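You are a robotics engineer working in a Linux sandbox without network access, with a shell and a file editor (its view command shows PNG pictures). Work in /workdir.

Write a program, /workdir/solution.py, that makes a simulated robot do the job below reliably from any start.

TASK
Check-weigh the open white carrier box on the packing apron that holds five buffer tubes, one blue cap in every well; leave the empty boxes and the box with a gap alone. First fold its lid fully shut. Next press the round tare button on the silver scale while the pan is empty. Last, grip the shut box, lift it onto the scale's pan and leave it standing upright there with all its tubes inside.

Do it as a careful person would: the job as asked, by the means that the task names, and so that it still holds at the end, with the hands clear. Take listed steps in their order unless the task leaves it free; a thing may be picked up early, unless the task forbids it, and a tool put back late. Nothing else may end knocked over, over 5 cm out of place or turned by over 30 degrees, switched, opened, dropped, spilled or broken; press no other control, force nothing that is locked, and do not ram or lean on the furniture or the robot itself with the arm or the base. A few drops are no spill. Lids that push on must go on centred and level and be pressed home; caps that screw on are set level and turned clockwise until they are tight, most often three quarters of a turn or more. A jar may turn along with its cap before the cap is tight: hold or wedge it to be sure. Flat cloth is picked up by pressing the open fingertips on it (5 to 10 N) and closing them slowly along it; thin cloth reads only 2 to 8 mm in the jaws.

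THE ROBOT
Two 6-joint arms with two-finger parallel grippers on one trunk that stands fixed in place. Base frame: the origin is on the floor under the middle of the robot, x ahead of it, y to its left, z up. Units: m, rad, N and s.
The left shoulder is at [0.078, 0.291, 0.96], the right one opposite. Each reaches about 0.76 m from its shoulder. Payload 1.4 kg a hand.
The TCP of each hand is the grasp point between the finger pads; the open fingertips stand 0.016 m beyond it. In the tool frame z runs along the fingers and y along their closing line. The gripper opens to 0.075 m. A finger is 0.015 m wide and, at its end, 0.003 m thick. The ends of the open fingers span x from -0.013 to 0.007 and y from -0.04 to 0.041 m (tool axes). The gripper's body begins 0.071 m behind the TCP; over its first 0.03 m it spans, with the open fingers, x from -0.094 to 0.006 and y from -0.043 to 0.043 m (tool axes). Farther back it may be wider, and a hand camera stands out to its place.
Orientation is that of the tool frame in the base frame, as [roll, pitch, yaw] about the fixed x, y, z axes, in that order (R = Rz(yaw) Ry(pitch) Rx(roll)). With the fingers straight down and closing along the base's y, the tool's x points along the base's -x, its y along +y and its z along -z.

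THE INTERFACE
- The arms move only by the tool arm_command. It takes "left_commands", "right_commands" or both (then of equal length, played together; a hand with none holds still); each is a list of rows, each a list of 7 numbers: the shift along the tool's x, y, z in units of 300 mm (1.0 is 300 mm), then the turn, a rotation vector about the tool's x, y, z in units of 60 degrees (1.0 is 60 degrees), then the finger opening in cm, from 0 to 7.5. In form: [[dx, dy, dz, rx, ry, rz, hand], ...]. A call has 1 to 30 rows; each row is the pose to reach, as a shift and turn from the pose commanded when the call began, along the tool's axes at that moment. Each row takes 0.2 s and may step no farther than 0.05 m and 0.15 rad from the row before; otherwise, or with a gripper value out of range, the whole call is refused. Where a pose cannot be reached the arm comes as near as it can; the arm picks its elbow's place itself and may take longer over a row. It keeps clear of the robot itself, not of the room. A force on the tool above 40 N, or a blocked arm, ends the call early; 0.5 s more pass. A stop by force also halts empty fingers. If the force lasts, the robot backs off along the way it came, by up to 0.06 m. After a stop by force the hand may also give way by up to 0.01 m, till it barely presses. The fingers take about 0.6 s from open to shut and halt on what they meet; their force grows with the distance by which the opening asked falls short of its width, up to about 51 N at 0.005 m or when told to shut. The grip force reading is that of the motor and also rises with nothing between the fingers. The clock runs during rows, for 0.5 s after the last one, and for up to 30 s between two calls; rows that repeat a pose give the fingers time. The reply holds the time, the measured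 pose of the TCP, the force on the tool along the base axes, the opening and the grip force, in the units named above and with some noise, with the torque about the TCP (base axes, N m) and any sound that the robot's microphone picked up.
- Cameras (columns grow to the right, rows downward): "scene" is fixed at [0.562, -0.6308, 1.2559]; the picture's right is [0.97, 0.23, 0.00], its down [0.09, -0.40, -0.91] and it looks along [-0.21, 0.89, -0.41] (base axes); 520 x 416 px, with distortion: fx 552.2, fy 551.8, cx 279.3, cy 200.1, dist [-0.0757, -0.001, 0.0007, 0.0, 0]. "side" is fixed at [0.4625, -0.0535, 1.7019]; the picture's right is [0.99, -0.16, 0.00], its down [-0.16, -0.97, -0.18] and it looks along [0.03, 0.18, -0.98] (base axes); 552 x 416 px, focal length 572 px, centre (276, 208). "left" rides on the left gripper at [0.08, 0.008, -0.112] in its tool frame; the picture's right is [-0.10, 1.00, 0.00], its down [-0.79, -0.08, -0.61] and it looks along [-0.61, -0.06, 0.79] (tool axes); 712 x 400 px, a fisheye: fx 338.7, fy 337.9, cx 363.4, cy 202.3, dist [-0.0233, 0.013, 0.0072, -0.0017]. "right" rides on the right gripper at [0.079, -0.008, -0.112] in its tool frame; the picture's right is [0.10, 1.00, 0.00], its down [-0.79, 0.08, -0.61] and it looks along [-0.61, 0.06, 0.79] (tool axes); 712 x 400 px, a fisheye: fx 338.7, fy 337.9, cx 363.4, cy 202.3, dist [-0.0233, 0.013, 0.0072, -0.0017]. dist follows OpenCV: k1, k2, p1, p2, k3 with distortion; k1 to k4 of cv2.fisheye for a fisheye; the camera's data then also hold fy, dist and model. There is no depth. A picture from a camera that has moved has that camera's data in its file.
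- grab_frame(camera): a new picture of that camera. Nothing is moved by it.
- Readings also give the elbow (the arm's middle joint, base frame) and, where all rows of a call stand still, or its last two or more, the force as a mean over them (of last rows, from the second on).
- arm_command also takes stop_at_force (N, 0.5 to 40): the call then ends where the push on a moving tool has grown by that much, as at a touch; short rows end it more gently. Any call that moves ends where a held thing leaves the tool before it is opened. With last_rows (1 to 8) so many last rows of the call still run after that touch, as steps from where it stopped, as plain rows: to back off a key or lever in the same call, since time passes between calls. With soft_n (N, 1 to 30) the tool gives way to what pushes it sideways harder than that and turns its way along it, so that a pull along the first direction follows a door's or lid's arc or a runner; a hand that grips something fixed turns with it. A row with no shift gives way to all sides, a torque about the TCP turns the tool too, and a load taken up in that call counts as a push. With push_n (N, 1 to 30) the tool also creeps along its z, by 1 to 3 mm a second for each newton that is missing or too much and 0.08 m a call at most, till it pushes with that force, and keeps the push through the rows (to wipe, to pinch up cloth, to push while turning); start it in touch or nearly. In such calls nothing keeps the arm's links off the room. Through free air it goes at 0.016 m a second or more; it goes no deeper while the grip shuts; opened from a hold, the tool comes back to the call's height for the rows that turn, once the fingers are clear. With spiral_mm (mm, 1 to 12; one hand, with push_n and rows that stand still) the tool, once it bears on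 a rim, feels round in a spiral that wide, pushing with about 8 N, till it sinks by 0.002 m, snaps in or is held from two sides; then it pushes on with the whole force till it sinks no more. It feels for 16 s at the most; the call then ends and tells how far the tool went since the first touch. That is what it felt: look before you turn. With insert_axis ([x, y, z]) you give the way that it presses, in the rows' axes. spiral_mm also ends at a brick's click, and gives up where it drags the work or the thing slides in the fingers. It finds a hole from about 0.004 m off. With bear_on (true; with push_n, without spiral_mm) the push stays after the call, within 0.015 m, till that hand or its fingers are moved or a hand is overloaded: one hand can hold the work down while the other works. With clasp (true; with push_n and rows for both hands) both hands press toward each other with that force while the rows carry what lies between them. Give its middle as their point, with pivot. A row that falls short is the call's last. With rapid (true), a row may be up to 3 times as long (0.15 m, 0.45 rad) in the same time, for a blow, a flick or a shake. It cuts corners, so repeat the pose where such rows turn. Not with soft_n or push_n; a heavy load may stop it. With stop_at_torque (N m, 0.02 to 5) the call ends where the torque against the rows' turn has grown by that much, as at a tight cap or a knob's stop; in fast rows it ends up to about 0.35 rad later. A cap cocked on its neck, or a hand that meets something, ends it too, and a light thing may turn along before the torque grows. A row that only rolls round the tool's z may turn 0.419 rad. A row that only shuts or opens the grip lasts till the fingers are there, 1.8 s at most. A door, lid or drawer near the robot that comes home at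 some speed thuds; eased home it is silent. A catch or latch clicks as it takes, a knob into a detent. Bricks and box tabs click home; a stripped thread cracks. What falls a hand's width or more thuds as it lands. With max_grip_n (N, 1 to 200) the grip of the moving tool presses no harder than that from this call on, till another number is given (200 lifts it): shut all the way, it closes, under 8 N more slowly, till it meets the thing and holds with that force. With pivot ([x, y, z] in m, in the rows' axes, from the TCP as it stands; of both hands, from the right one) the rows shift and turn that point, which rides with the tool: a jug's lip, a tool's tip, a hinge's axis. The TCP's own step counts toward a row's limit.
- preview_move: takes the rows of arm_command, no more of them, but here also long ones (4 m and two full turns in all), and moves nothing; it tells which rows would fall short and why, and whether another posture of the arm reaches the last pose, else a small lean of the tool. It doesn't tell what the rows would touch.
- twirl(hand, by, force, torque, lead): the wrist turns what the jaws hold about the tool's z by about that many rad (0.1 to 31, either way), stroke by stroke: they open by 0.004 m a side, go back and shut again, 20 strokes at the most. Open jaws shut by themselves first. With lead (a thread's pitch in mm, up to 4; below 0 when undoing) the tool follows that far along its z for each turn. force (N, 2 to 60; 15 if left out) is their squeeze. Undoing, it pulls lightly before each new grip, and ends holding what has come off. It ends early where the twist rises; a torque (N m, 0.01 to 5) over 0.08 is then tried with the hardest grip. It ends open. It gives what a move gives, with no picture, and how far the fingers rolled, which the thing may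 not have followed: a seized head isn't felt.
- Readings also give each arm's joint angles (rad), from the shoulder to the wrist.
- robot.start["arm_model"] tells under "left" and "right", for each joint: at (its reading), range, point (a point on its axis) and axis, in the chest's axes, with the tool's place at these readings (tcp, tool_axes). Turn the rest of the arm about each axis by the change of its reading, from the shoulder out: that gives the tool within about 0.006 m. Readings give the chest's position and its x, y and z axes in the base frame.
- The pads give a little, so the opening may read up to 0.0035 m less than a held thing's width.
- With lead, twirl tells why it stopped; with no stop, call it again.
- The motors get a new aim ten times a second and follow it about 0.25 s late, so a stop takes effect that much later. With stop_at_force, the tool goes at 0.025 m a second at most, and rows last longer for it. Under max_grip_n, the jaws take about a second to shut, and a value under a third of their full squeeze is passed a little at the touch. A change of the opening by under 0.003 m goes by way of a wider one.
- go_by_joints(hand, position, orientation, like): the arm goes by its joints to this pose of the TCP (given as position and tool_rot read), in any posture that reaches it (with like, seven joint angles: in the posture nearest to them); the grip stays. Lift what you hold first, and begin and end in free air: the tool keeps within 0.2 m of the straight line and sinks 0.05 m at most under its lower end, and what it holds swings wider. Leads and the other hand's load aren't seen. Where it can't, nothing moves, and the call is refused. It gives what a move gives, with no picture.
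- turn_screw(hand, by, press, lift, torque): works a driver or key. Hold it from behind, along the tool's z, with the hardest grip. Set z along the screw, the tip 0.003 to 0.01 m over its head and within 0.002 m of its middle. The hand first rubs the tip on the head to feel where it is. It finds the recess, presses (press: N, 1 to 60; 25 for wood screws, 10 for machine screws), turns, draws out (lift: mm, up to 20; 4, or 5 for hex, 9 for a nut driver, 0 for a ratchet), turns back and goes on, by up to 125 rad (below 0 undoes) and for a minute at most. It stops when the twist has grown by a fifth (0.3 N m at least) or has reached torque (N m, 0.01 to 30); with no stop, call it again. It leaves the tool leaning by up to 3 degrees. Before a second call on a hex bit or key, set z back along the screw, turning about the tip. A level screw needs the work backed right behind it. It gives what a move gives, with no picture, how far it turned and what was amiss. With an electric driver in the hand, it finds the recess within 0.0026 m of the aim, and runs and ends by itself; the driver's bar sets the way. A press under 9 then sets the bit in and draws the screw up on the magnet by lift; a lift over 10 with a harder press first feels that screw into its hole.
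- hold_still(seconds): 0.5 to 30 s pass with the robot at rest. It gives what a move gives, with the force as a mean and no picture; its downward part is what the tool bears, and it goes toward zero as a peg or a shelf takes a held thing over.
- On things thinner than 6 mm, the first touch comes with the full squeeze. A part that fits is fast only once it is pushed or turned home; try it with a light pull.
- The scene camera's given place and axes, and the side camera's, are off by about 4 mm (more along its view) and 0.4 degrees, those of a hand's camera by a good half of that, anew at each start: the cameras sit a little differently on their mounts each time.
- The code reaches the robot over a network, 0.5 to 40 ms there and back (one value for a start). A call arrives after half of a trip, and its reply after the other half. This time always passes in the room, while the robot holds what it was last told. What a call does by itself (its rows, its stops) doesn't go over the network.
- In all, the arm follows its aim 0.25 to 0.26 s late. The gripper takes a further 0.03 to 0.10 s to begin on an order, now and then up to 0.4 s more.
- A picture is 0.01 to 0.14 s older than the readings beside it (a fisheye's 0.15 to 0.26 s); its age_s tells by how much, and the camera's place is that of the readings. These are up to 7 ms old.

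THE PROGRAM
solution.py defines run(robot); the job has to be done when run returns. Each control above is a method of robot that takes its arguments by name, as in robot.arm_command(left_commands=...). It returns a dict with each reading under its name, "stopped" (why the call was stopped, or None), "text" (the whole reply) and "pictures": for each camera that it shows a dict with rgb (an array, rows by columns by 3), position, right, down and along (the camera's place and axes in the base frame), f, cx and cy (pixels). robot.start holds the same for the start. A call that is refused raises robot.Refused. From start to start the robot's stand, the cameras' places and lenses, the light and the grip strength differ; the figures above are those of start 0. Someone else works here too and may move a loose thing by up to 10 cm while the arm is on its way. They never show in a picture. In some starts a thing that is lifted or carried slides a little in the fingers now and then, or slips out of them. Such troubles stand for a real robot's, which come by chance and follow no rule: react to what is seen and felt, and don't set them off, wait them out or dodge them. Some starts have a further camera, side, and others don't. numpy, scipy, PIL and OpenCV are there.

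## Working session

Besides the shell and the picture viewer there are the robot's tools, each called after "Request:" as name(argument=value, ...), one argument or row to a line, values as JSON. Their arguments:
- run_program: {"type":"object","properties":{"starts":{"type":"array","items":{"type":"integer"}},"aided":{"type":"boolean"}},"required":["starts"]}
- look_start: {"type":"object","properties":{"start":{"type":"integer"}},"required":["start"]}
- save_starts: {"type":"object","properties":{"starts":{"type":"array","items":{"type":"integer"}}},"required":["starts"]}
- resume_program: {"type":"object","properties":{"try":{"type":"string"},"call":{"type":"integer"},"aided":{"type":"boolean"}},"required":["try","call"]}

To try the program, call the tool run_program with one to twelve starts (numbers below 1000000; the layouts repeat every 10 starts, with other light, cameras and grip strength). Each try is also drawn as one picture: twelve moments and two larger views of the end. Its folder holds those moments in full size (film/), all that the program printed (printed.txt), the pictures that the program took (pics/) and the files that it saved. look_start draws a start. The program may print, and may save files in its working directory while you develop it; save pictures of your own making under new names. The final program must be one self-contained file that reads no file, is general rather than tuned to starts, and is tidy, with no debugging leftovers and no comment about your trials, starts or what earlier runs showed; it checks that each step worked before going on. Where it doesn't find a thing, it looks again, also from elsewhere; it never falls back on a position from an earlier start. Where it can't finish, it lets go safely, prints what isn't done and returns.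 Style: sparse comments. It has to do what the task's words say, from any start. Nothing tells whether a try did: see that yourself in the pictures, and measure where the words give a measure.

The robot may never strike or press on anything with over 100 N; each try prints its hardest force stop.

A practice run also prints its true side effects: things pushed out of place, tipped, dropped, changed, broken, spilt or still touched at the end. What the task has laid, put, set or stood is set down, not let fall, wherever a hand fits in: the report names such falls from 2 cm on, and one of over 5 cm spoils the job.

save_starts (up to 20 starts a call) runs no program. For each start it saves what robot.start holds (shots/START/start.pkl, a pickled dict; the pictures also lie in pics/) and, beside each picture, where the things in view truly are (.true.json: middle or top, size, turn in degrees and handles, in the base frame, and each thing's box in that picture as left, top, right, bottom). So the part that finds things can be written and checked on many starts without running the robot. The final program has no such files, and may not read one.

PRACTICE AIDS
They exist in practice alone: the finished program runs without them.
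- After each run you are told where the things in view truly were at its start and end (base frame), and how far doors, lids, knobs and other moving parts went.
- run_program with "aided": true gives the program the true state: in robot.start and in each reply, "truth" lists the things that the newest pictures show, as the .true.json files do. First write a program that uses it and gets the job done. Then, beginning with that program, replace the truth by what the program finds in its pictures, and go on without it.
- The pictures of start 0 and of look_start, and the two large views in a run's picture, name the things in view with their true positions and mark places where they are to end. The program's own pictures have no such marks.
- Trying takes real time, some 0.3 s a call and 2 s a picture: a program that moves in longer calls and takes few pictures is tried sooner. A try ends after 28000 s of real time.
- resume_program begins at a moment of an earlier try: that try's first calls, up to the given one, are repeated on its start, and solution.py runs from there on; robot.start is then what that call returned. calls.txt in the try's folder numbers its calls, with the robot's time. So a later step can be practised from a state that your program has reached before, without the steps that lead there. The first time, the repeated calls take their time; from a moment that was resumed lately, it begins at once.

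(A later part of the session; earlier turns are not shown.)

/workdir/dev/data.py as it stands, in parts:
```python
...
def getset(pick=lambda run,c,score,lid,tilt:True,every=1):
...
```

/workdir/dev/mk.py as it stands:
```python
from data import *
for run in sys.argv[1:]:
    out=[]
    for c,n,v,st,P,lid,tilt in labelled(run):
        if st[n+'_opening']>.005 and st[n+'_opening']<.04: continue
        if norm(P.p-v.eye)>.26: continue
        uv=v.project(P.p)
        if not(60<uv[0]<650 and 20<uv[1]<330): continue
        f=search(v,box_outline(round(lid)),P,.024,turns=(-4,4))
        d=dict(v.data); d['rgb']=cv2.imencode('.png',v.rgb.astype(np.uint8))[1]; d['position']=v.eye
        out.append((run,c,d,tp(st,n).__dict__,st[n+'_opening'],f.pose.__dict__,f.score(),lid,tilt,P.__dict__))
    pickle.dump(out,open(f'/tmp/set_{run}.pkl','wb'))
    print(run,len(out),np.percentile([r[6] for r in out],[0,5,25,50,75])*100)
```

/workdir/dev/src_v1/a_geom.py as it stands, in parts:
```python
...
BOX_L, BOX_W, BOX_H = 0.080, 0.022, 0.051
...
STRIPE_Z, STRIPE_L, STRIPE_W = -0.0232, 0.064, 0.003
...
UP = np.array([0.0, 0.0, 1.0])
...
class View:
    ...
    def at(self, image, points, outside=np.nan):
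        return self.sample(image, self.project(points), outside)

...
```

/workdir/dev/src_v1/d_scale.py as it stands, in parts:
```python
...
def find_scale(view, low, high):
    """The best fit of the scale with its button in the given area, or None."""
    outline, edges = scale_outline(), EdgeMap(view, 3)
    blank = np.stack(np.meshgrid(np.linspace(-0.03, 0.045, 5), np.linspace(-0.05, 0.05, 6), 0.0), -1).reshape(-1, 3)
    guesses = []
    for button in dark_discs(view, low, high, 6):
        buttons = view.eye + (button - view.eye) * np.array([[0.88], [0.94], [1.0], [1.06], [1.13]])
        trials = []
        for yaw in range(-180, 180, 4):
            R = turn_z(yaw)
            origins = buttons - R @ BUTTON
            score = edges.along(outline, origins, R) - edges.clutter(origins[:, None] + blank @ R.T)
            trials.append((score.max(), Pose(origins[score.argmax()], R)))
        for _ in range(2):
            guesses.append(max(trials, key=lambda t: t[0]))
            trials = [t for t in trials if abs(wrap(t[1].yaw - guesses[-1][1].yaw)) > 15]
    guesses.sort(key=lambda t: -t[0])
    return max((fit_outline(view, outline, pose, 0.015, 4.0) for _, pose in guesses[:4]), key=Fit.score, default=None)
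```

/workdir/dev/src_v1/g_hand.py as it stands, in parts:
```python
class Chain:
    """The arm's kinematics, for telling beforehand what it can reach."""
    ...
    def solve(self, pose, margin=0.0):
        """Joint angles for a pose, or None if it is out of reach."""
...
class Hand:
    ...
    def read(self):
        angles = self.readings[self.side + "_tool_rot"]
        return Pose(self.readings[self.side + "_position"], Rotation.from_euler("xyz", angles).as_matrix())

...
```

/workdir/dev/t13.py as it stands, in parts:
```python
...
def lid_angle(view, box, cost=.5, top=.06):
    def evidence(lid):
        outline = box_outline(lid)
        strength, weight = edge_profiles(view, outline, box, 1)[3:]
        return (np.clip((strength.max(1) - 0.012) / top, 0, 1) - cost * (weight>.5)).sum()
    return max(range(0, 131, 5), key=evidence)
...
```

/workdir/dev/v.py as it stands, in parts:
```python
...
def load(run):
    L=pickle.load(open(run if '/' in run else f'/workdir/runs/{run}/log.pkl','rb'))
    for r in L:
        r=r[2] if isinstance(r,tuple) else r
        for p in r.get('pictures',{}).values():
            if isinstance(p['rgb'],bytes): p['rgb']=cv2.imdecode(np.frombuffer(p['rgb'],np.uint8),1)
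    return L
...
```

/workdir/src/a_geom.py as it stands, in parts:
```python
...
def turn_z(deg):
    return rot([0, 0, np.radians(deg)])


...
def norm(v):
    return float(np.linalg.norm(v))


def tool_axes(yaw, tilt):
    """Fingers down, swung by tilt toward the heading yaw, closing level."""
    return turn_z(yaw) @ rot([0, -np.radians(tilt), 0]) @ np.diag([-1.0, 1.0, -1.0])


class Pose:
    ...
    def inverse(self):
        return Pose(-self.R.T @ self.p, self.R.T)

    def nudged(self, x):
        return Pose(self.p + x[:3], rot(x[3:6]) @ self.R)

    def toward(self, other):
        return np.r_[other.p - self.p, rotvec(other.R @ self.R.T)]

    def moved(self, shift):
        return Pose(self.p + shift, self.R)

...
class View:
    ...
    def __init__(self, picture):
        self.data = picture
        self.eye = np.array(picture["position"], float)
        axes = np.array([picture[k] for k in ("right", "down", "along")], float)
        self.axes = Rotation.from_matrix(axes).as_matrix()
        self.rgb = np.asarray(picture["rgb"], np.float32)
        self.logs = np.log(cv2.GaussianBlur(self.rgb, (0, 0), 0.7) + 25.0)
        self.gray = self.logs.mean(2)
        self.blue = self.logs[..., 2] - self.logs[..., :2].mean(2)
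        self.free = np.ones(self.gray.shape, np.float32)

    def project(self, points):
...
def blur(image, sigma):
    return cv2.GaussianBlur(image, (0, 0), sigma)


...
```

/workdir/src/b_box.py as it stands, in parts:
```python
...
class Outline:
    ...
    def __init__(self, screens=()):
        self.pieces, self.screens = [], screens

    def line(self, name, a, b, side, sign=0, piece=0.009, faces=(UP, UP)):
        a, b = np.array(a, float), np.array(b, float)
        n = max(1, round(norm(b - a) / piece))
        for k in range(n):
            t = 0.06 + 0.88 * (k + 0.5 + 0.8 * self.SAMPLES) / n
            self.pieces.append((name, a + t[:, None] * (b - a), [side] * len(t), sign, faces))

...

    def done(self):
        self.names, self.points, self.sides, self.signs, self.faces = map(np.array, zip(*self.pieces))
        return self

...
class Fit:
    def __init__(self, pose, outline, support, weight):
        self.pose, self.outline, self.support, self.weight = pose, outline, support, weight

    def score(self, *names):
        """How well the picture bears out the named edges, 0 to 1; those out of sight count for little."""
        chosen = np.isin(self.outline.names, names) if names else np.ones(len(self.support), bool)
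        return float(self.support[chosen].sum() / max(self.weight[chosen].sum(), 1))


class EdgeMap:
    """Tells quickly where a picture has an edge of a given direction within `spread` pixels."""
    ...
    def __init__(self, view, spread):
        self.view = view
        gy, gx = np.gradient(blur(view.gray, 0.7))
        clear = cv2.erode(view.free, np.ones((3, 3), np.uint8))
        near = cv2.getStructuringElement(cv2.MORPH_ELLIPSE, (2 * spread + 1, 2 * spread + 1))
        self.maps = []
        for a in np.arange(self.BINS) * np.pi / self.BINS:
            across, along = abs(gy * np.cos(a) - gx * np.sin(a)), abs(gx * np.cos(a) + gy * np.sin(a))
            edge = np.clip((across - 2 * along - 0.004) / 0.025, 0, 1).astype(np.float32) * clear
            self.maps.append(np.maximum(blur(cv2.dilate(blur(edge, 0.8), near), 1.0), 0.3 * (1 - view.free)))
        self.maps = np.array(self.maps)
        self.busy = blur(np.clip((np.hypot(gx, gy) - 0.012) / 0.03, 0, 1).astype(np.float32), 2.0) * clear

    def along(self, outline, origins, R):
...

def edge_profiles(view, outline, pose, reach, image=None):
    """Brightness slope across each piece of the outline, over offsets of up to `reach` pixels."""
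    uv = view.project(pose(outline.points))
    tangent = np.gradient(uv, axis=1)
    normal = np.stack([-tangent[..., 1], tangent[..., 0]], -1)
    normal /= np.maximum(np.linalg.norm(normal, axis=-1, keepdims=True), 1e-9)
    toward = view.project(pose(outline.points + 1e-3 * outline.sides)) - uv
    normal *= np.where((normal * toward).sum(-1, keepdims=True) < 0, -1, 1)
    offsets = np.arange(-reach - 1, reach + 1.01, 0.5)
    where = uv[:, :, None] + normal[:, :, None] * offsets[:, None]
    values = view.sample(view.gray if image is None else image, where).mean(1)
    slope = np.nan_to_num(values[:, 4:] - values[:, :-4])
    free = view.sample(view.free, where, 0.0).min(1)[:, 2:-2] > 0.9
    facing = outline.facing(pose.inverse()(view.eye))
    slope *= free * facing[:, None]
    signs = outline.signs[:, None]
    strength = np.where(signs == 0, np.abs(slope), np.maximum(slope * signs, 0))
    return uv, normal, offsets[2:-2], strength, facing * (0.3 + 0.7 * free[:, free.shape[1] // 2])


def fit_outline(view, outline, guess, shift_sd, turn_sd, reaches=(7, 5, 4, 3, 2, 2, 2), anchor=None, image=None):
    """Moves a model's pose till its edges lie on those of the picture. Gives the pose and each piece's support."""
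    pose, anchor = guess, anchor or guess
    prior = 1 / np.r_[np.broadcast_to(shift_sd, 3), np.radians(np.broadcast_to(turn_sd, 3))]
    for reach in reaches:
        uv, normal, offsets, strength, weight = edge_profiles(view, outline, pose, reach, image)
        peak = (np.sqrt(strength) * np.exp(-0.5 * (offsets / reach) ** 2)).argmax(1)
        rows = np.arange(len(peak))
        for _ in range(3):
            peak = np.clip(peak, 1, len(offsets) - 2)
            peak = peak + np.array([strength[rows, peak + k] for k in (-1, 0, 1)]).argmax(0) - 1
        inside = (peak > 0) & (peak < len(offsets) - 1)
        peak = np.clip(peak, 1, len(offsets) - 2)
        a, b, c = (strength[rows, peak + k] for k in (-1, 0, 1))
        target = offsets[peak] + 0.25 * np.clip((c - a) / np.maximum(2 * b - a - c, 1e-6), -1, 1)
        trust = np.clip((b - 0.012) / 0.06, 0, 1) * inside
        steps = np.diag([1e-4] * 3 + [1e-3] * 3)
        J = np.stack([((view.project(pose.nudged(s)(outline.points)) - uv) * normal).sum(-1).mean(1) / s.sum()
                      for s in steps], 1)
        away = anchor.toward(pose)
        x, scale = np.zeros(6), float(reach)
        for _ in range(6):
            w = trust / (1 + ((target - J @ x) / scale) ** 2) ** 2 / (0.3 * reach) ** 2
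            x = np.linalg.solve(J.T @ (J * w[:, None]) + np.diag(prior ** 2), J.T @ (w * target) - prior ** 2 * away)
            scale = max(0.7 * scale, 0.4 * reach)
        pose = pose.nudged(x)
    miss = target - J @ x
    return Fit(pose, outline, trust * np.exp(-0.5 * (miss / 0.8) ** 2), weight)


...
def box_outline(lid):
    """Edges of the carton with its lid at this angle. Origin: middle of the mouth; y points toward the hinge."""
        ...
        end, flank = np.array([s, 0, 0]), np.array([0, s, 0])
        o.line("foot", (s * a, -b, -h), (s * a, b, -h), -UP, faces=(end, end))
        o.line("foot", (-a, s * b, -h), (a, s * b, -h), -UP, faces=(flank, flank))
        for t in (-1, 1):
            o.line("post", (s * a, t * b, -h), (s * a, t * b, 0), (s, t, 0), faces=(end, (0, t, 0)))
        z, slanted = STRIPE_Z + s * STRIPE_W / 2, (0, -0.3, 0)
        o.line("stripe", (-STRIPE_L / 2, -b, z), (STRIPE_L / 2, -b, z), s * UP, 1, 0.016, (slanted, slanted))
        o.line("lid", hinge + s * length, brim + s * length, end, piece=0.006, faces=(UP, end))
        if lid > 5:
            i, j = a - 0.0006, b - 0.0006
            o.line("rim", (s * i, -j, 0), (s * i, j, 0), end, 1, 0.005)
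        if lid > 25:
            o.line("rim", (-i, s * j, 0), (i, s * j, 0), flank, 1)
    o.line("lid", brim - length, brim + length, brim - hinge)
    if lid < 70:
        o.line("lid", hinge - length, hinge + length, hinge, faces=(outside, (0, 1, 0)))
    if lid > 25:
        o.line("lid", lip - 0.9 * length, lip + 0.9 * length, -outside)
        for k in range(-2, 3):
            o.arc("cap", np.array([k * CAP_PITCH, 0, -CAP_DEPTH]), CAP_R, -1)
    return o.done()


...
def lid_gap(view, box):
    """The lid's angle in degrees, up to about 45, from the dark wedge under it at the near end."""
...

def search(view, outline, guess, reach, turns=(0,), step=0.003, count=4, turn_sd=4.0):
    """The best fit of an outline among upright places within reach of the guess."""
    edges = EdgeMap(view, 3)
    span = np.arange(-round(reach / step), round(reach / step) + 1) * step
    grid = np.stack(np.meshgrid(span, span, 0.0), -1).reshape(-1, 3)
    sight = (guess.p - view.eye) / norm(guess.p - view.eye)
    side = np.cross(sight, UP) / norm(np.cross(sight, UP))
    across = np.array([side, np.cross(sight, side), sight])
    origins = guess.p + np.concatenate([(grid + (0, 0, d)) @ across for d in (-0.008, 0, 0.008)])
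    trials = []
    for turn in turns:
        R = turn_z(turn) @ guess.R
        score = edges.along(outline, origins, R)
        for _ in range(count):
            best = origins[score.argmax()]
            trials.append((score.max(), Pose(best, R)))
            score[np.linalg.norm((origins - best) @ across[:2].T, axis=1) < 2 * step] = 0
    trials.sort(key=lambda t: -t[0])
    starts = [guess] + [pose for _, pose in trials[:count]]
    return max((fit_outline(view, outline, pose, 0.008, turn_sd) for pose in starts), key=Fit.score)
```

```bash
cd /workdir/dev && cat > t14.py <<'E'
from data import *
def stripe_blue(view, box):
    xs, zs = np.meshgrid(np.linspace(-0.027, 0.027, 15), STRIPE_Z + np.arange(-0.012, 0.0121, 0.001))
    blue = np.median(view.at(view.blue, box(np.stack([xs, np.full_like(xs, -BOX_W / 2), zs], -1)), 0.0), 1)
    return float(blue[8:-8].max() - np.median(blue))
R=[];T=[]
for run,c,v,P,s,lid,t,Q in getset(lambda r,c,s,l,t:s>.55 and not(r.endswith('t10') and c>50),1):
    e=P.inverse()(v.eye)
    R.append((run,c,lid,lid_gap(v,P),*(e*1e3),np.degrees(np.arctan2(e[2],abs(e[0])-.04))))
    side=P if e[1]<0 else Pose(P.p,P.R@turn_z(180))
    T.append((np.degrees(np.arctan2(-e[1]-np.sign(-e[1])*.011,abs(e[0]))),100*stripe_blue(v,side)))
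for r in R:
    if abs(min(r[2],42)-min(r[3],42))>3.5: print(r[0],r[1],np.array(r[2:]))
T=np.array(T)
for lo,hi in((-90,-10),(-10,-3),(3,6),(6,10),(10,14),(14,90)):
    m=(T[:,0]>lo)&(T[:,0]<=hi)
    if m.any(): print(lo,hi,m.sum(),np.percentile(T[m,1],[0,10,50,90,100]))
E
time python t14.py
```

```text
009_start0 106 [  -0.    62.6 -159.3   17.9    0.5    0.2]
009_start0 109 [  -0.    25.  -136.6   14.2    2.2    1.3]
009_start1 11 [ 120.    22.6 -125.2   -1.8   75.1   41.4]
009_start1 14 [ 120.    25.7 -124.3    0.9   55.1   33.2]
009_start1 17 [ 120.    34.3 -123.5  -11.    50.7   31.3]
009_start1 111 [   2.9   32.6 -156.7  -14.1    4.7    2.3]
009_start1 114 [   2.9   57.9 -134.6    3.5   -3.3   -2. ]
009_start2 7 [ 120.    38.5 -168.5  -35.   103.5   38.9]
009_start2 11 [ 120.    19.3 -127.1   -0.4   69.6   38.6]
009_start2 14 [ 120.    22.4 -124.3   -0.5   52.2   31.8]
009_start2 17 [ 120.    32.8 -123.6  -11.7   49.9   30.8]
009_start2 20 [ 115.5   35.8 -123.3  -14.8   53.4   32.7]
009_start2 23 [  99.4   37.  -123.7  -22.5   58.5   34.9]
009_start2 100 [  -0.    34.5 -153.7   15.2    3.8    1.9]
009_start2 103 [  -0.    29.8 -133.1   10.1   -1.1   -0.7]
010_start10 12 [ 120.    29.6 -120.2   14.2   67.5   40.1]
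010_start10 15 [ 120.    34.2 -120.3   15.    51.2   32.5]
010_start10 33 [ 120.    36.2 -121.2   51.8   63.2   37.9]
010_start10 36 [ 120.    34.5 -119.7   54.    63.4   38.5]
010_start10 39 [ 120.    31.4 -118.7   56.2   58.8   36.8]
010_start10 43 [ 120.    34.6 -170.2   62.8   77.3   30.7]
010_start10 46 [ 120.    32.3 -169.6    7.5   94.8   36.2]
010_start10 49 [ 120.    36.3 -132.1    9.7   84.4   42.5]
010_start3 103 [  -0.    53.2 -159.5   -0.3    4.6    2.2]
010_start3 106 [  -0.    44.4 -137.7    7.3   -3.1   -1.8]
010_start4 11 [ 120.    30.6 -124.3   -6.8   70.4   39.9]
010_start4 14 [ 120.    32.  -124.4    0.1   49.6   30.5]
010_start4 17 [ 120.    37.2 -119.2   -8.6   50.1   32.3]
010_start4 121 [  -0.    50.8 -155.9   -1.2   10.2    5. ]
010_start4 124 [  -0.    12.1 -131.5  -15.6   12.6    7.9]
010_start5 11 [ 120.    34.7 -129.    -0.4   71.8   38.9]
010_start5 14 [ 120.    37.1 -124.2   -1.6   51.8   31.6]
010_start5 99 [  -0.    57.6 -158.8   -0.7    3.3    1.6]
010_start5 102 [  -0.    19.9 -136.8   -4.4    4.1    2.5]
010_start7 96 [  -0.    26.9 -145.6  -10.3   18.1    9.7]
010_start7 99 [  -0.     8.7 -126.1   -6.4   17.7   11.6]
010_start8 105 [  -0.    63.4 -155.1   15.4    3.7    1.8]
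010_start8 108 [  -0.    22.3 -136.1   13.2    2.1    1.2]
010_start9 99 [  -0.    60.4 -155.3   -5.2    3.3    1.6]
010_start9 102 [  -0.    35.8 -125.6   -8.     3.5    2.3]
-90 -10 8 [-0.   0.   0.1  0.2  0.2]
-10 -3 18 [-0.1  0.1  1.4  3.1  5.7]
3 6 30 [0.  0.2 1.  1.7 1.8]
6 10 27 [0.9 1.1 2.7 3.7 4.5]
10 14 20 [2.2 3.8 5.  6.6 7.8]
14 90 13 [ 2.9  6.8  8.4 10.2 10.5]
real	0m4.164s
user	0m4.293s
sys	0m0.062s
```

```bash
cd /workdir && python - <<'E'
s=open('src/b_box.py').read()
a=s.index('def search(')
s=s[:a]+'''def lid_angle(view, box):
    """The lid's angle in degrees, as seen from well above the box."""
    def evidence(lid):
        strength, weight = edge_profiles(view, box_outline(lid), box, 1)[3:]
        return (clarity(strength.max(1)) - 0.5 * (weight > 0.5)).sum()

    lid = max(range(0, 131, 5), key=evidence)
    return lid if lid >= 50 else lid_gap(view, box)


def stripe_blue(view, box):
    """How much bluer than the front wall the stripe on it is."""
    xs, zs = np.meshgrid(np.linspace(-0.027, 0.027, 15), STRIPE_Z + np.linspace(-0.012, 0.012, 25))
    blue = np.median(view.at(view.blue, box(np.stack([xs, np.full_like(xs, -BOX_W / 2), zs], -1)), 0.0), 1)
    return float(blue[8:-8].max() - np.median(blue))


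def likely_poses(view, outline, origins, rotations, apart, count):
    """Where the outline meets most edges, among the given origins and rotations."""
    edges = EdgeMap(view, 3)
    pixels = view.project(origins)
    trials = []
    for R in rotations:
        score = np.concatenate([edges.along(outline, part, R) for part in np.array_split(origins, len(origins) // 2000 + 1)])
        for _ in range(count):
            best = score.argmax()
            trials.append((score[best], Pose(origins[best], R)))
            score[np.linalg.norm(pixels - pixels[best], axis=1) < apart] = 0
    return [pose for _, pose in sorted(trials, key=lambda t: -t[0])[:count]]


def square(reach, step, levels):
    span = np.arange(-round(reach / step), round(reach / step) + 1) * step
    return np.stack(np.meshgrid(span, span, levels), -1).reshape(-1, 3)


def search(view, outline, guess, reach, turn_sd=4.0):
    """The best fit of an outline within reach of the guess, across the line of sight."""
    distance = norm(guess.p - view.eye)
    sight = (guess.p - view.eye) / distance
    side = np.cross(sight, UP) / norm(np.cross(sight, UP))
    origins = guess.p + square(reach, 0.003, (-0.008, 0, 0.008)) @ np.array([side, np.cross(sight, side), sight])
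    starts = likely_poses(view, outline, origins, [guess.R], 0.006 * view.data["f"] / distance, 4)
    return max((fit_outline(view, outline, pose, 0.008, turn_sd) for pose in [guess] + starts), key=Fit.score)


def scan(view, outline, former, reach):
    """The best fit of an outline that may have been moved and turned on the bench since its former pose."""
    origins = former.p + square(reach, 0.004, (-0.015, 0, 0.015))
    starts = likely_poses(view, outline, origins, [turn_z(former.yaw + turn) for turn in range(-40, 41, 8)], 8, 12)
    return max((fit_outline(view, outline, pose, 0.012, 4.0) for pose in starts), key=Fit.score)
'''
s=s.replace("trust = np.clip((b - 0.012) / 0.06, 0, 1) * inside","trust = clarity(b) * inside")
s=s.replace("def fit_outline(","def clarity(slope):\n    return np.clip((slope - 0.012) / 0.06, 0, 1)\n\n\ndef fit_outline(")
s=s.replace('''def fit_outline(view, outline, guess, shift_sd, turn_sd, reaches=(7, 5, 4, 3, 2, 2, 2), anchor=None, image=None):
    """Moves a model's pose till its edges lie on those of the picture. Gives the pose and each piece's support."""
    pose, anchor = guess, anchor or guess
    prior = 1 / np.r_[np.broadcast_to(shift_sd, 3), np.radians(np.broadcast_to(turn_sd, 3))]
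    for reach in reaches:
        uv, normal, offsets, strength, weight = edge_profiles(view, outline, pose, reach, image)''','''def fit_outline(view, outline, guess, shift_sd, turn_sd):
    """Moves a model's pose till its edges lie on those of the picture. The guess's spreads are along its own axes."""
    pose, axes = guess, np.kron(np.eye(2), guess.R)
    prior = axes / np.r_[np.broadcast_to(shift_sd, 3), np.radians(np.broadcast_to(turn_sd, 3))] ** 2 @ axes.T
    for reach in (7, 5, 4, 3, 2, 2, 2):
        uv, normal, offsets, strength, weight = edge_profiles(view, outline, pose, reach)''')
s=s.replace("away = anchor.toward(pose)","away = guess.toward(pose)")
s=s.replace("np.diag(prior ** 2), J.T @ (w * target) - prior ** 2 * away)","prior, J.T @ (w * target) - prior @ away)")
s=s.replace("def edge_profiles(view, outline, pose, reach, image=None):","def edge_profiles(view, outline, pose, reach):").replace("view.gray if image is None else image, where","view.gray, where")
open('src/b_box.py','w').write(s)
E
cd dev && sed -i 's/,turns=(-4,4)//' mk.py && cat > t15.py <<'E'
from data import *
rng=np.random.default_rng(1)
R=[]
for run,c,v,P,s,lid,t,Q in getset(lambda r,c,s,l,t:s>.55 and not(r.endswith('t10') and c>50) and (l>118 or l<3),1):
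    l=120 if lid>60 else 0
    for k in range(2):
        a=rng.uniform(0,6.28); d=rng.uniform(.025,.1)*np.array([np.cos(a),np.sin(a),0])
        f=search(v,box_outline(l),P.moved(d),.03 if k else .012)
        R.append((l,k,s*100,f.score()*100,norm(f.pose.p-P.p)*1e3,f.score('post')*100,f.score('lid')*100,f.score('cap','rim')*100,f.pose.lean,run,c))
A=np.array([r[:9] for r in R])
for l in (120,0):
    m=A[:,0]==l; w=m&(A[:,4]>8)
    print(l,'true',np.percentile(A[m,2],[0,10,50]),'wrong',w.sum(),np.percentile(A[w,3],[50,75,90,97,100]))
for r in R:
    if r[4]>8 and r[3]>45: print(r[-2:],np.array(r[:9]))
E
time python t15.py
```

```text
120 true [65.7 70.3 77.7] wrong 101 [27.6 32.5 38.8 43.4 51.7]
0 true [55.  58.5 75.5] wrong 81 [40.9 49.6 56.7 65.3 74. ]
('009_start0', 73) [ 0.   1.  75.9 49.7 24.7 33.3 60.7  0.   3.7]
('009_start0', 103) [  0.    1.   82.5  45.8 126.   27.9  49.6   0.    2.1]
('009_start0', 106) [ 0.   0.  56.  56.1 56.4 54.6 85.8  0.   3.2]
('009_start0', 106) [ 0.   1.  56.  49.1 24.7 54.2 29.   0.   0.4]
('009_start0', 109) [ 0.   1.  70.5 56.7 19.7 53.7 54.2  0.   4.5]
('009_start1', 80) [ 0.   0.  78.1 46.1 41.1 23.3 60.1  0.   8.8]
('009_start1', 108) [ 0.   1.  71.5 57.5 42.9 26.  76.5  0.   5. ]
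('009_start1', 111) [ 0.   0.  77.5 51.4 52.8 49.7 87.   0.   0.6]
('009_start1', 114) [  0.    0.   63.7  48.  105.6  44.8  52.7   0.    1.6]
('009_start1', 114) [  0.    1.   63.7  58.6 123.5  59.7  41.6   0.    2.2]
('009_start2', 66) [ 0.   1.  86.  46.7 65.2 38.3 54.2  0.   1.7]
('009_start2', 97) [ 0.   1.  78.4 74.  10.6 49.  87.2  0.   1.6]
('009_start2', 100) [ 0.   0.  60.3 53.4 56.8 40.7 93.3  0.   0.4]
('010_start3', 72) [ 0.   0.  77.4 46.  79.6  4.  69.   0.   4.4]
('010_start3', 100) [ 0.   1.  82.2 60.9 52.1 49.2 71.   0.   2.7]
('010_start3', 103) [ 0.   1.  75.5 54.2 36.9 40.4 97.9  0.   0.2]
('010_start3', 106) [ 0.   1.  79.1 51.5 90.7 53.2 25.8  0.   1.6]
('010_start4', 74) [ 0.   1.  72.6 51.5 30.6 43.2 55.6  0.   6.8]
('010_start4', 77) [ 0.   0.  71.7 49.6 35.8 49.6 54.3  0.   8.7]
('010_start4', 82) [  0.    1.   80.7  52.3 111.2  40.1  54.3   0.    0.7]
('010_start4', 121) [ 0.   1.  56.9 61.5 69.2 27.8 81.8  0.   1.8]
('010_start5', 14) [120.    0.   80.6  48.2  19.1  49.1  21.1  59.7   6.1]
('010_start5', 99) [ 0.   0.  65.2 50.1 80.7 46.2 68.4  0.   0.8]
('010_start5', 99) [ 0.   1.  65.2 47.9 42.2 58.7 47.4  0.   3.8]
('010_start5', 102) [ 0.   0.  89.1 50.2 40.5 47.7 81.3  0.   1.3]
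('010_start7', 96) [ 0.   1.  55.  64.6 21.  85.7 55.2  0.   4. ]
('010_start8', 105) [  0.    1.   71.7  47.8 108.2  57.1  26.6   0.    2.3]
('010_start8', 108) [ 0.   1.  87.9 65.7 45.7 54.5 78.8  0.   3.1]
('010_start9', 11) [120.    1.   79.9  51.7  30.7   0.   31.5  64.9   1.4]
('010_start9', 61) [ 0.   1.  82.6 49.4 73.2  0.  52.5  0.   4. ]
('010_start9', 99) [ 0.   0.  57.7 69.1 90.  27.7 89.9  0.   3.2]
('010_start9', 99) [ 0.   1.  57.7 49.6 76.4 59.3 38.8  0.   3.3]
real	0m33.794s
user	0m32.576s
sys	0m1.358s
```

```bash
cd /workdir/dev && cat > t15.py <<'E'
from data import *
rng=np.random.default_rng(1)
def plain(view,box,lid):
    g=np.hypot(*np.gradient(blur(view.gray,.8)))
    e=box.inverse()(view.eye); end=np.sign(e[0])*BOX_L/2
    wall=box([(end,y,z) for y in np.linspace(-.007,.007,5) for z in np.linspace(-.046,-.005,12)])
    top=box([(x,y,0) for y in np.linspace(-.006,.006,4) for x in np.linspace(-.034,.03,12)])
    out=[]
    for pts in (wall,top):
        ok=view.at(view.free,pts,0.)>.9
        s=view.at(g,pts)[ok]
        out+=[np.percentile(s,85)*1000 if ok.sum()>5 else -1]
    return out+[np.degrees(np.arctan2(e[2],np.hypot(e[0],e[1])))]
R=[];T=[]
for run,c,v,P,s,lid,t,Q in getset(lambda r,c,s,l,t:s>.55 and not(r.endswith('t10') and c>50) and (l>118 or l<3),1):
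    l=120 if lid>60 else 0
    T.append((l,s*100,*plain(v,P,l)))
    for k in range(2 if l else 4):
        a=rng.uniform(0,6.28); d=rng.uniform(.025,.1)*np.array([np.cos(a),np.sin(a),0])
        f=search(v,box_outline(l),P.moved(d),.03 if k%2 else .012)
        R.append((l,k,s*100,f.score()*100,norm(f.pose.p-P.p)*1e3,*plain(v,f.pose,l),run,c))
T=np.array(T)
print('true wall',np.percentile(T[:,2],[50,90,97,100]))
m=(T[:,0]==0)&(T[:,4]>15); print('true top',np.percentile(T[m,3],[50,90,97,100]))
for r in R:
    if r[4]>8 and r[3]>42 and r[5]<25: print(r[-2:],np.array(r[:8]))
E
time python t15.py
```

```text
true wall [ 7.3 11.9 16.  39. ]
true top [ 8.5 15.2 19.3 19.4]
('009_start0', 65) [ 0.   1.  61.7 43.8 38.9 18.9 92.8 10.5]
('009_start0', 68) [ 0.   3.  62.2 47.1 10.3  8.3 18.4 25.3]
('009_start0', 99) [ 0.   3.  83.1 54.9 46.7 -1.  14.8 43.7]
('009_start1', 17) [120.    1.   79.8  57.5  15.8   9.8 176.2  20.5]
('009_start1', 111) [  0.    0.   77.5  51.4  28.1   5.8 195.6  -0.4]
('009_start1', 111) [ 0.   3.  77.5 53.  15.1  9.  39.1  1.3]
('009_start2', 100) [ 0.   3.  60.3 45.8 42.  -1.  11.1 -5. ]
('009_start2', 103) [ 0.   1.  65.3 56.6 34.2  7.9 84.9  5.4]
('009_start2', 103) [  0.    2.   65.3  51.6  68.4  10.1 217.9  -0. ]
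('009_start2', 103) [  0.    3.   65.3  63.   47.8  14.5 111.4   3.8]
('010_start3', 100) [ 0.   1.  82.2 58.6 83.4 20.8 92.7 11.7]
('010_start3', 100) [ 0.   3.  82.2 61.  54.8 10.4 54.4 16.1]
('010_start3', 103) [ 0.   1.  75.5 64.2 17.3  9.2 68.   2.1]
('010_start3', 106) [  0.    1.   79.1  57.  105.6  -1.  123.5 -18.1]
('010_start4', 14) [120.    1.   81.9  43.8  11.6   8.3 236.2  15.5]
('010_start4', 74) [ 0.   1.  72.6 47.8 44.8  6.8 81.  19.5]
('010_start4', 77) [ 0.   2.  71.7 48.8 25.2  9.3 22.2 23.4]
('010_start4', 121) [  0.    3.   56.9  53.8  42.9  20.3 151.6   5.3]
('010_start5', 61) [ 0.   1.  78.3 46.8 34.9 -1.  14.9 39. ]
('010_start5', 61) [  0.    3.   78.3  53.2 122.1  -1.  120.8  22.3]
('010_start5', 96) [ 0.   0.  76.5 53.1 22.  12.4 51.8 16.2]
('010_start5', 96) [ 0.   1.  76.5 48.2 59.2 12.7 71.3 18.9]
('010_start5', 99) [  0.    1.   65.2  48.4  48.9  -1.   45.8 -12. ]
('010_start5', 99) [  0.    2.   65.2  53.4 102.   -1.  192.1   0.1]
('010_start5', 102) [  0.    0.   89.1  47.3  27.    6.8 277.1   0.1]
('010_start5', 102) [ 0.   3.  89.1 54.9 38.2  5.6 99.2  1.5]
('010_start6', 20) [120.    0.   81.3  54.7  15.3   8.9 134.3  27.1]
('010_start7', 58) [ 0.   1.  78.3 54.2 22.4 11.  -1.  19.8]
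('010_start7', 58) [ 0.   3.  78.3 48.8 68.3 -1.  34.1 30.6]
('010_start7', 63) [ 0.   0.  57.4 50.8 33.8  6.5 30.4 19.9]
('010_start7', 96) [  0.    3.   55.   52.7  42.4   4.5 115.4  15.4]
('010_start7', 99) [ 0.   2.  72.9 59.2 40.5  7.6 62.4  7.9]
('010_start8', 72) [ 0.   3.  82.  50.1 45.7 -1.  10.  31.5]
('010_start8', 102) [ 0.   3.  72.  50.4 45.   8.2 56.6 17. ]
('010_start8', 105) [  0.    0.   71.7  44.8  91.2   6.3 143.8  -0.8]
('010_start9', 61) [ 0.   0.  82.6 42.6 28.1  7.5 22.9 32.5]
('010_start9', 61) [ 0.   2.  82.6 47.   8.9  8.8 10.9 29.1]
('010_start9', 61) [ 0.   3.  82.6 43.1 85.4  5.4 26.8 23.8]
('010_start9', 66) [ 0.   1.  85.3 42.4 44.  19.6  8.6 30.2]
('010_start9', 66) [ 0.   2.  85.3 43.1 42.5 16.1 13.4 30.4]
('010_start9', 96) [  0.    3.   83.1  51.7  31.7   5.1 102.1  19.4]
('010_start9', 99) [  0.    0.   57.7  42.5  67.3   6.6 138.8   7.2]
('010_start9', 102) [  0.    0.   66.   49.9  35.7   7.6 111.1   3.5]
('010_start9', 102) [ 0.   1.  66.  61.9 69.5  6.1 18.8  7.4]
('010_start9', 102) [ 0.   3.  66.  58.  50.4  4.8 46.9 10.7]
real	0m46.831s
user	0m45.032s
sys	0m1.983s
```

```bash
cd /workdir && for s in 009_start0 009_start1 009_start2 010_start3 010_start4 010_start5 010_start7 010_start8 010_start9; do awk '/tuck/{f=1} /scale\?/{f=0} f&&/ box /{printf "%s/%s ",$(NF-5),$NF}' runs/$s/notes.txt; echo; done; cd dev; cat > reach2.py <<'E'
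from v import *
exec(open('/workdir/src/g_hand.py').read())
st=pickle.load(open('/workdir/shots/0/start.pkl','rb'))
ch={s:Chain(st,s) for s in('left','right')}
def mint(side,f,ts=range(10,76,5)):
    for t in ts:
        if all(ch[side].solve(p,.12) is not None for p in f(t)): return t
    return 99
xs=np.arange(.42,.72,.04); ys=np.arange(-.25,.26,.05)
print('grasp yaw0 (left/right) cols x',xs*100)
for y in ys: print(f'{y:5.2f}',' '.join('%2d/%2d'%tuple(mint(s,lambda t:[Pose((x+.01,y,z),tool_axes(0,t)) for z in(.853,.90)]) for s in ch) for x in xs))
for turn in (55,35):
  print('place turn',turn)
  for y in ys[:8]: print(f'{y:5.2f}',' '.join('%2d/%2d'%tuple(mint(s,lambda t:[Pose((x+.008,y-.008*o,z),tool_axes(-turn*o,t)) for z in(.871,.90)]) for s,o in(('left',1),('right',-1))) for x in xs))
E
time python reach2.py
```

```text
38.9/0 38.9/0 11.3/0 11.3/0 11.3/0 8.7/0 0.2/0 -0.0/0 -0.0/0 
41.0/0 28.1/0 28.1/0 28.1/0 28.1/0 20.4/0 19.4/0 16.4/0 14.8/0 10.6/0 3.0/0 2.9/0 
22.1/0 22.1/0 22.1/0 16.6/0 11.2/0 0.6/0 -0.0/0 
36.9/0 36.9/0 22.7/0 18.3/0 14.4/0 8.8/0 -0.0/0 -0.0/0 
41.9/0 41.9/0 22.3/0 22.3/0 22.3/0 20.2/0 16.9/0 12.3/0 6.7/0 2.4/0 -0.0/0 -0.0/0 
28.8/0 28.8/0 27.8/0 17.7/0 10.5/0 0.8/0 -0.0/0 
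49.3/0 49.3/0 -0.0/0 -0.0/0 
43.5/0 43.5/0 37.2/0 27.6/0 18.6/0 16.1/0 8.5/0 -0.0/0 -0.0/0 
35.5/0 35.5/0 25.8/0 16.4/0 11.7/0 -0.0/0 -0.0/0 
grasp yaw0 (left/right) cols x [42. 46. 50. 54. 58. 62. 66. 70.]
-0.25 99/10 99/10 99/10 99/10 99/20 99/30 99/40 99/45
-0.20 60/10 65/10 70/10 99/15 99/20 99/30 99/40 99/50
-0.15 40/10 50/10 55/10 65/15 75/25 99/35 99/40 99/50
-0.10 30/10 35/10 45/10 50/20 60/30 70/35 99/45 99/55
-0.05 15/10 25/10 35/15 40/25 50/35 60/45 70/50 99/60
-0.00 10/10 15/15 25/25 30/30 40/40 50/50 60/60 70/70
 0.05 10/15 10/25 15/35 25/40 35/50 45/60 50/70 60/99
 0.10 10/30 10/35 10/45 20/50 30/60 35/70 45/99 55/99
 0.15 10/40 10/50 10/55 15/65 25/75 35/99 40/99 50/99
 0.20 10/60 10/65 10/70 15/99 20/99 30/99 40/99 50/99
 0.25 10/99 10/99 10/99 10/99 20/99 30/99 40/99 45/99
place turn 55
-0.25 50/10 55/10 65/10 75/10 99/25 99/35 99/50 99/65
-0.20 40/10 45/10 55/10 60/15 70/25 99/35 99/50 99/65
-0.15 30/10 40/10 45/10 50/15 60/30 70/40 99/50 99/65
-0.10 25/10 30/10 35/10 45/20 55/30 60/40 75/55 99/65
-0.05 15/10 25/10 30/15 40/25 45/35 55/45 65/55 99/70
-0.00 10/10 15/15 25/25 30/30 40/40 50/50 60/60 75/75
 0.05 10/15 10/25 15/30 25/40 35/45 45/55 55/65 70/99
 0.10 10/25 10/30 10/35 20/45 30/55 40/60 50/75 65/99
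place turn 35
-0.25 55/10 60/10 65/10 75/10 99/20 99/30 99/40 99/50
-0.20 45/10 50/10 55/10 60/15 70/20 99/30 99/40 99/50
-0.15 35/10 40/10 45/10 50/15 60/25 70/35 99/45 99/55
-0.10 25/10 30/10 35/10 45/20 50/30 60/35 70/45 99/55
-0.05 15/10 25/10 30/15 35/25 45/35 50/40 60/50 70/60
-0.00 10/10 15/15 25/25 30/30 40/40 45/45 55/55 65/65
 0.05 10/15 10/25 15/30 25/35 35/45 40/50 50/60 60/70
 0.10 10/25 10/30 10/35 20/45 30/50 35/60 45/70 55/99
real	0m22.032s
user	0m22.159s
sys	0m0.052s
```

```bash
cd /workdir && python - <<'E'
s=open('src/b_box.py').read()
s=s.replace('''        self.pieces, self.screens = [], screens
''','''        self.pieces, self.blanks, self.screens = [], [], screens
''')
s=s.replace('''    def done(self):''','''    def blank(self, middle, u, v, normal):
        grid = square(1.0, 0.25, 0.0)[:, :2]
        self.blanks.append((middle + grid @ np.array([u, v]), normal))

    def done(self):''')
s=s.replace('''    def __init__(self, pose, outline, support, weight):
        self.pose, self.outline, self.support, self.weight = pose, outline, support, weight

    def score(self, *names):
        """How well the picture bears out the named edges, 0 to 1; those out of sight count for little."""
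        chosen = np.isin(self.outline.names, names) if names else np.ones(len(self.support), bool)
        return float(self.support[chosen].sum() / max(self.weight[chosen].sum(), 1))
''','''    """A model's pose in a picture. The score, 0 to 1, tells how well the picture bears out its edges and blank faces."""

    def __init__(self, view, outline, pose, support, weight):
        self.view, self.pose = view, pose
        self.outline, self.support, self.weight = outline, support, weight  #dev
        self.score = float(support.sum() / max(weight.sum(), 1))
        eye = pose.inverse()(view.eye)
        for points, normal in outline.blanks:
            ray = eye - points.mean(0)
            if ray @ normal > 0.15 * norm(ray):
                free = view.at(view.free, pose(points), 0.0) > 0.9
                plain = view.at(view.slope, pose(points), 1.0)[free] < 0.025
                self.score *= (plain.sum() + 0.7 * 5) / (len(plain) + 5)


def best_fit(view, outline, guesses, shift_sd, turn_sd):
    return max((fit_outline(view, outline, pose, shift_sd, turn_sd) for pose in guesses), key=lambda fit: fit.score, default=None)
''')
s=s.replace("return Fit(pose, outline, trust","return Fit(view, outline, pose, trust")
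s=s.replace('''        if lid > 5:
            i, j''','''        o.blank(s * length - h / 2 * UP, (0, b - 0.004, 0), (0, 0, h / 2 - 0.005), end)
        if lid > 5:
            i, j''')
s=s.replace('''    if lid < 70:
        o.line("lid", hinge - length''','''    if lid < 25:
        o.blank((hinge + brim) / 2, 0.8 * length, 0.25 * (brim - hinge), outside)
    if lid < 70:
        o.line("lid", hinge - length''')
s=s.replace('''def search(view, outline, guess, reach, turn_sd=4.0):''','''def search(view, outline, guess, reach, shift_sd=0.008, turn_sd=4.0):''')
s=s.replace('''    return max((fit_outline(view, outline, pose, 0.008, turn_sd) for pose in [guess] + starts), key=Fit.score)''','''    return best_fit(view, outline, [guess] + starts, shift_sd, turn_sd)''')
s=s.replace('''    return max((fit_outline(view, outline, pose, 0.012, 4.0) for pose in starts), key=Fit.score)''','''    return best_fit(view, outline, starts, 0.012, 4.0)''')
s=s.replace('''    origins = former.p + square(reach, 0.004, (-0.015, 0, 0.015))''','''    origins = former.p + square(reach, 0.004, (-0.012, 0.006, 0.024))''')
s=s.replace('''        self.busy = blur(np.clip((np.hypot(gx, gy) - 0.012) / 0.03, 0, 1).astype(np.float32), 2.0) * clear''','''        self.busy = blur(np.clip((view.slope - 0.012) / 0.03, 0, 1), 2.0) * clear''')
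open('src/b_box.py','w').write(s)
s=open('src/a_geom.py').read()
s=s.replace('''        self.blue =''','''        self.slope = np.hypot(*np.gradient(blur(self.gray, 0.7)))
        self.blue =''')
open('src/a_geom.py','w').write(s)
s=open('src/d_scale.py').read()
s=s.replace("return max((fit_outline(view, outline, pose, 0.015, 4.0) for _, pose in guesses[:4]), key=Fit.score, default=None)","return best_fit(view, outline, [pose for _, pose in guesses[:4]], 0.015, 4.0)")
open('src/d_scale.py','w').write(s)
E
cd dev; sed -i 's/f.score()/f.score/g' mk.py t15.py; cat > t15.py <<'E'
from data import *
rng=np.random.default_rng(1)
R=[];T=[]
for run,c,v,P,s,lid,t,Q in getset(lambda r,c,s,l,t:s>.55 and not(r.endswith('t10') and c>50),1):
    l=5*round(lid/5)
    f=search(v,box_outline(l),P.nudged(rng.normal(size=6)*[.003,.003,.003,.015,.015,.015]),.012)
    T.append((l,s*100,f.score*100,norm(f.pose.p-P.p)*1e3))
    if f.score<.5 or norm(f.pose.p-P.p)>.006: print('true',run,c,np.array(T[-1]))
    for k in range(0 if 0<l<115 else 1 if l else 4):
        a=rng.uniform(0,6.28); d=rng.uniform(.025,.1)*np.array([np.cos(a),np.sin(a),0])
        f=search(v,box_outline(l),P.moved(d),.03 if k%2 else .012)
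        R.append((l,k,s*100,f.score*100,norm(f.pose.p-P.p)*1e3,run,c))
T=np.array(T)
for lo,hi in((0,0),(5,45),(50,110),(115,130)):
    m=(T[:,0]>=lo)&(T[:,0]<=hi); print(lo,hi,m.sum(),np.percentile(T[m,2],[0,5,25,50]),np.percentile(T[m,3],[50,90,100]))
print(len(R))
for r in R:
    if r[4]>8 and r[3]>40: print(r[-2:],np.array(r[:5]))
E
time python t15.py
```

```text
true 009_start1 114 [ 5.  63.7 70.9 13.2]
true 009_start2 100 [ 0.  60.3 49.5  1.5]
true 010_start4 121 [ 0.  56.9 47.9  6.9]
true 010_start7 96 [ 0.  55.  52.   9.4]
true 010_start8 105 [ 0.  71.7 54.6 13.5]
true 010_start9 102 [ 0.  66.  49.9 10.6]
0 0 43 [47.9 50.  60.8 73.7] [ 0.5  5.1 13.5]
5 45 75 [50.6 56.4 63.2 67.2] [ 0.6  2.1 13.2]
50 110 48 [61.3 63.4 66.9 70. ] [0.4 2.1 4.5]
115 130 59 [64.4 66.9 72.2 75.5] [0.4 1.3 2.5]
231
('009_start0', 73) [ 0.   0.  75.9 45.3 35.9]
('009_start0', 73) [ 0.   1.  75.9 43.1 34. ]
('009_start0', 73) [ 0.   3.  75.9 41.7 35.1]
('009_start0', 106) [ 0.   1.  56.  43.3 38.5]
('009_start0', 109) [ 0.   0.  70.5 51.3 22.5]
('009_start0', 109) [ 0.   1.  70.5 52.4 65.6]
('009_start0', 109) [ 0.   3.  70.5 53.  16. ]
('009_start1', 7) [120.    0.   74.9  45.1  21.4]
('009_start2', 61) [ 0.   3.  75.6 45.2 40.8]
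('009_start2', 100) [ 0.   1.  60.3 40.2 28.4]
('009_start2', 103) [ 0.   0.  65.3 57.1 42.1]
('009_start2', 103) [ 0.   1.  65.3 63.9 50. ]
('009_start2', 103) [ 0.   3.  65.3 63.8 60.6]
('010_start10', 46) [120.    0.   65.7  41.1  12.5]
('010_start3', 100) [ 0.   0.  82.2 52.7 53.9]
('010_start3', 103) [ 0.   0.  75.5 44.7 36.7]
('010_start3', 106) [ 0.   0.  79.1 53.3 34.5]
('010_start3', 106) [ 0.   1.  79.1 47.8 20.1]
('010_start4', 121) [ 0.   0.  56.9 45.  36. ]
('010_start4', 121) [ 0.   1.  56.9 42.5 41.1]
('010_start5', 61) [ 0.   0.  78.3 40.4 81.9]
('010_start5', 66) [ 0.   3.  86.1 43.  23.2]
('010_start5', 99) [ 0.   0.  65.2 50.1 85.8]
('010_start5', 99) [ 0.   2.  65.2 44.  73.9]
('010_start5', 102) [ 0.   1.  89.1 51.  13.4]
('010_start5', 102) [ 0.   3.  89.1 54.2 43.8]
('010_start7', 58) [ 0.   0.  78.3 41.1 96.2]
('010_start7', 58) [ 0.   1.  78.3 41.1 43.1]
('010_start7', 58) [ 0.   3.  78.3 48.4 62.5]
('010_start7', 63) [ 0.   1.  57.4 51.8 19.4]
('010_start7', 63) [ 0.   3.  57.4 47.2 59.2]
('010_start7', 96) [ 0.   1.  55.  42.9 29.3]
('010_start7', 96) [ 0.   2.  55.  42.1 28.7]
('010_start7', 96) [ 0.   3.  55.  43.6 29.1]
('010_start7', 99) [ 0.   3.  72.9 55.  95.6]
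('010_start8', 67) [ 0.   1.  67.7 54.1  8.9]
('010_start8', 102) [ 0.   3.  72.  51.2 43.5]
('010_start8', 105) [ 0.   3.  71.7 49.6 23.4]
('010_start9', 20) [120.    0.   81.1  53.4   9.7]
('010_start9', 61) [ 0.   1.  82.6 46.5 73.3]
('010_start9', 96) [ 0.   1.  83.1 42.2 71.5]
('010_start9', 96) [ 0.   3.  83.1 52.9 13.8]
('010_start9', 99) [ 0.   1.  57.7 49.5 45.6]
('010_start9', 102) [ 0.   0.  66.  41.9 27.9]
real	1m6.514s
user	1m3.771s
sys	0m2.896s
```

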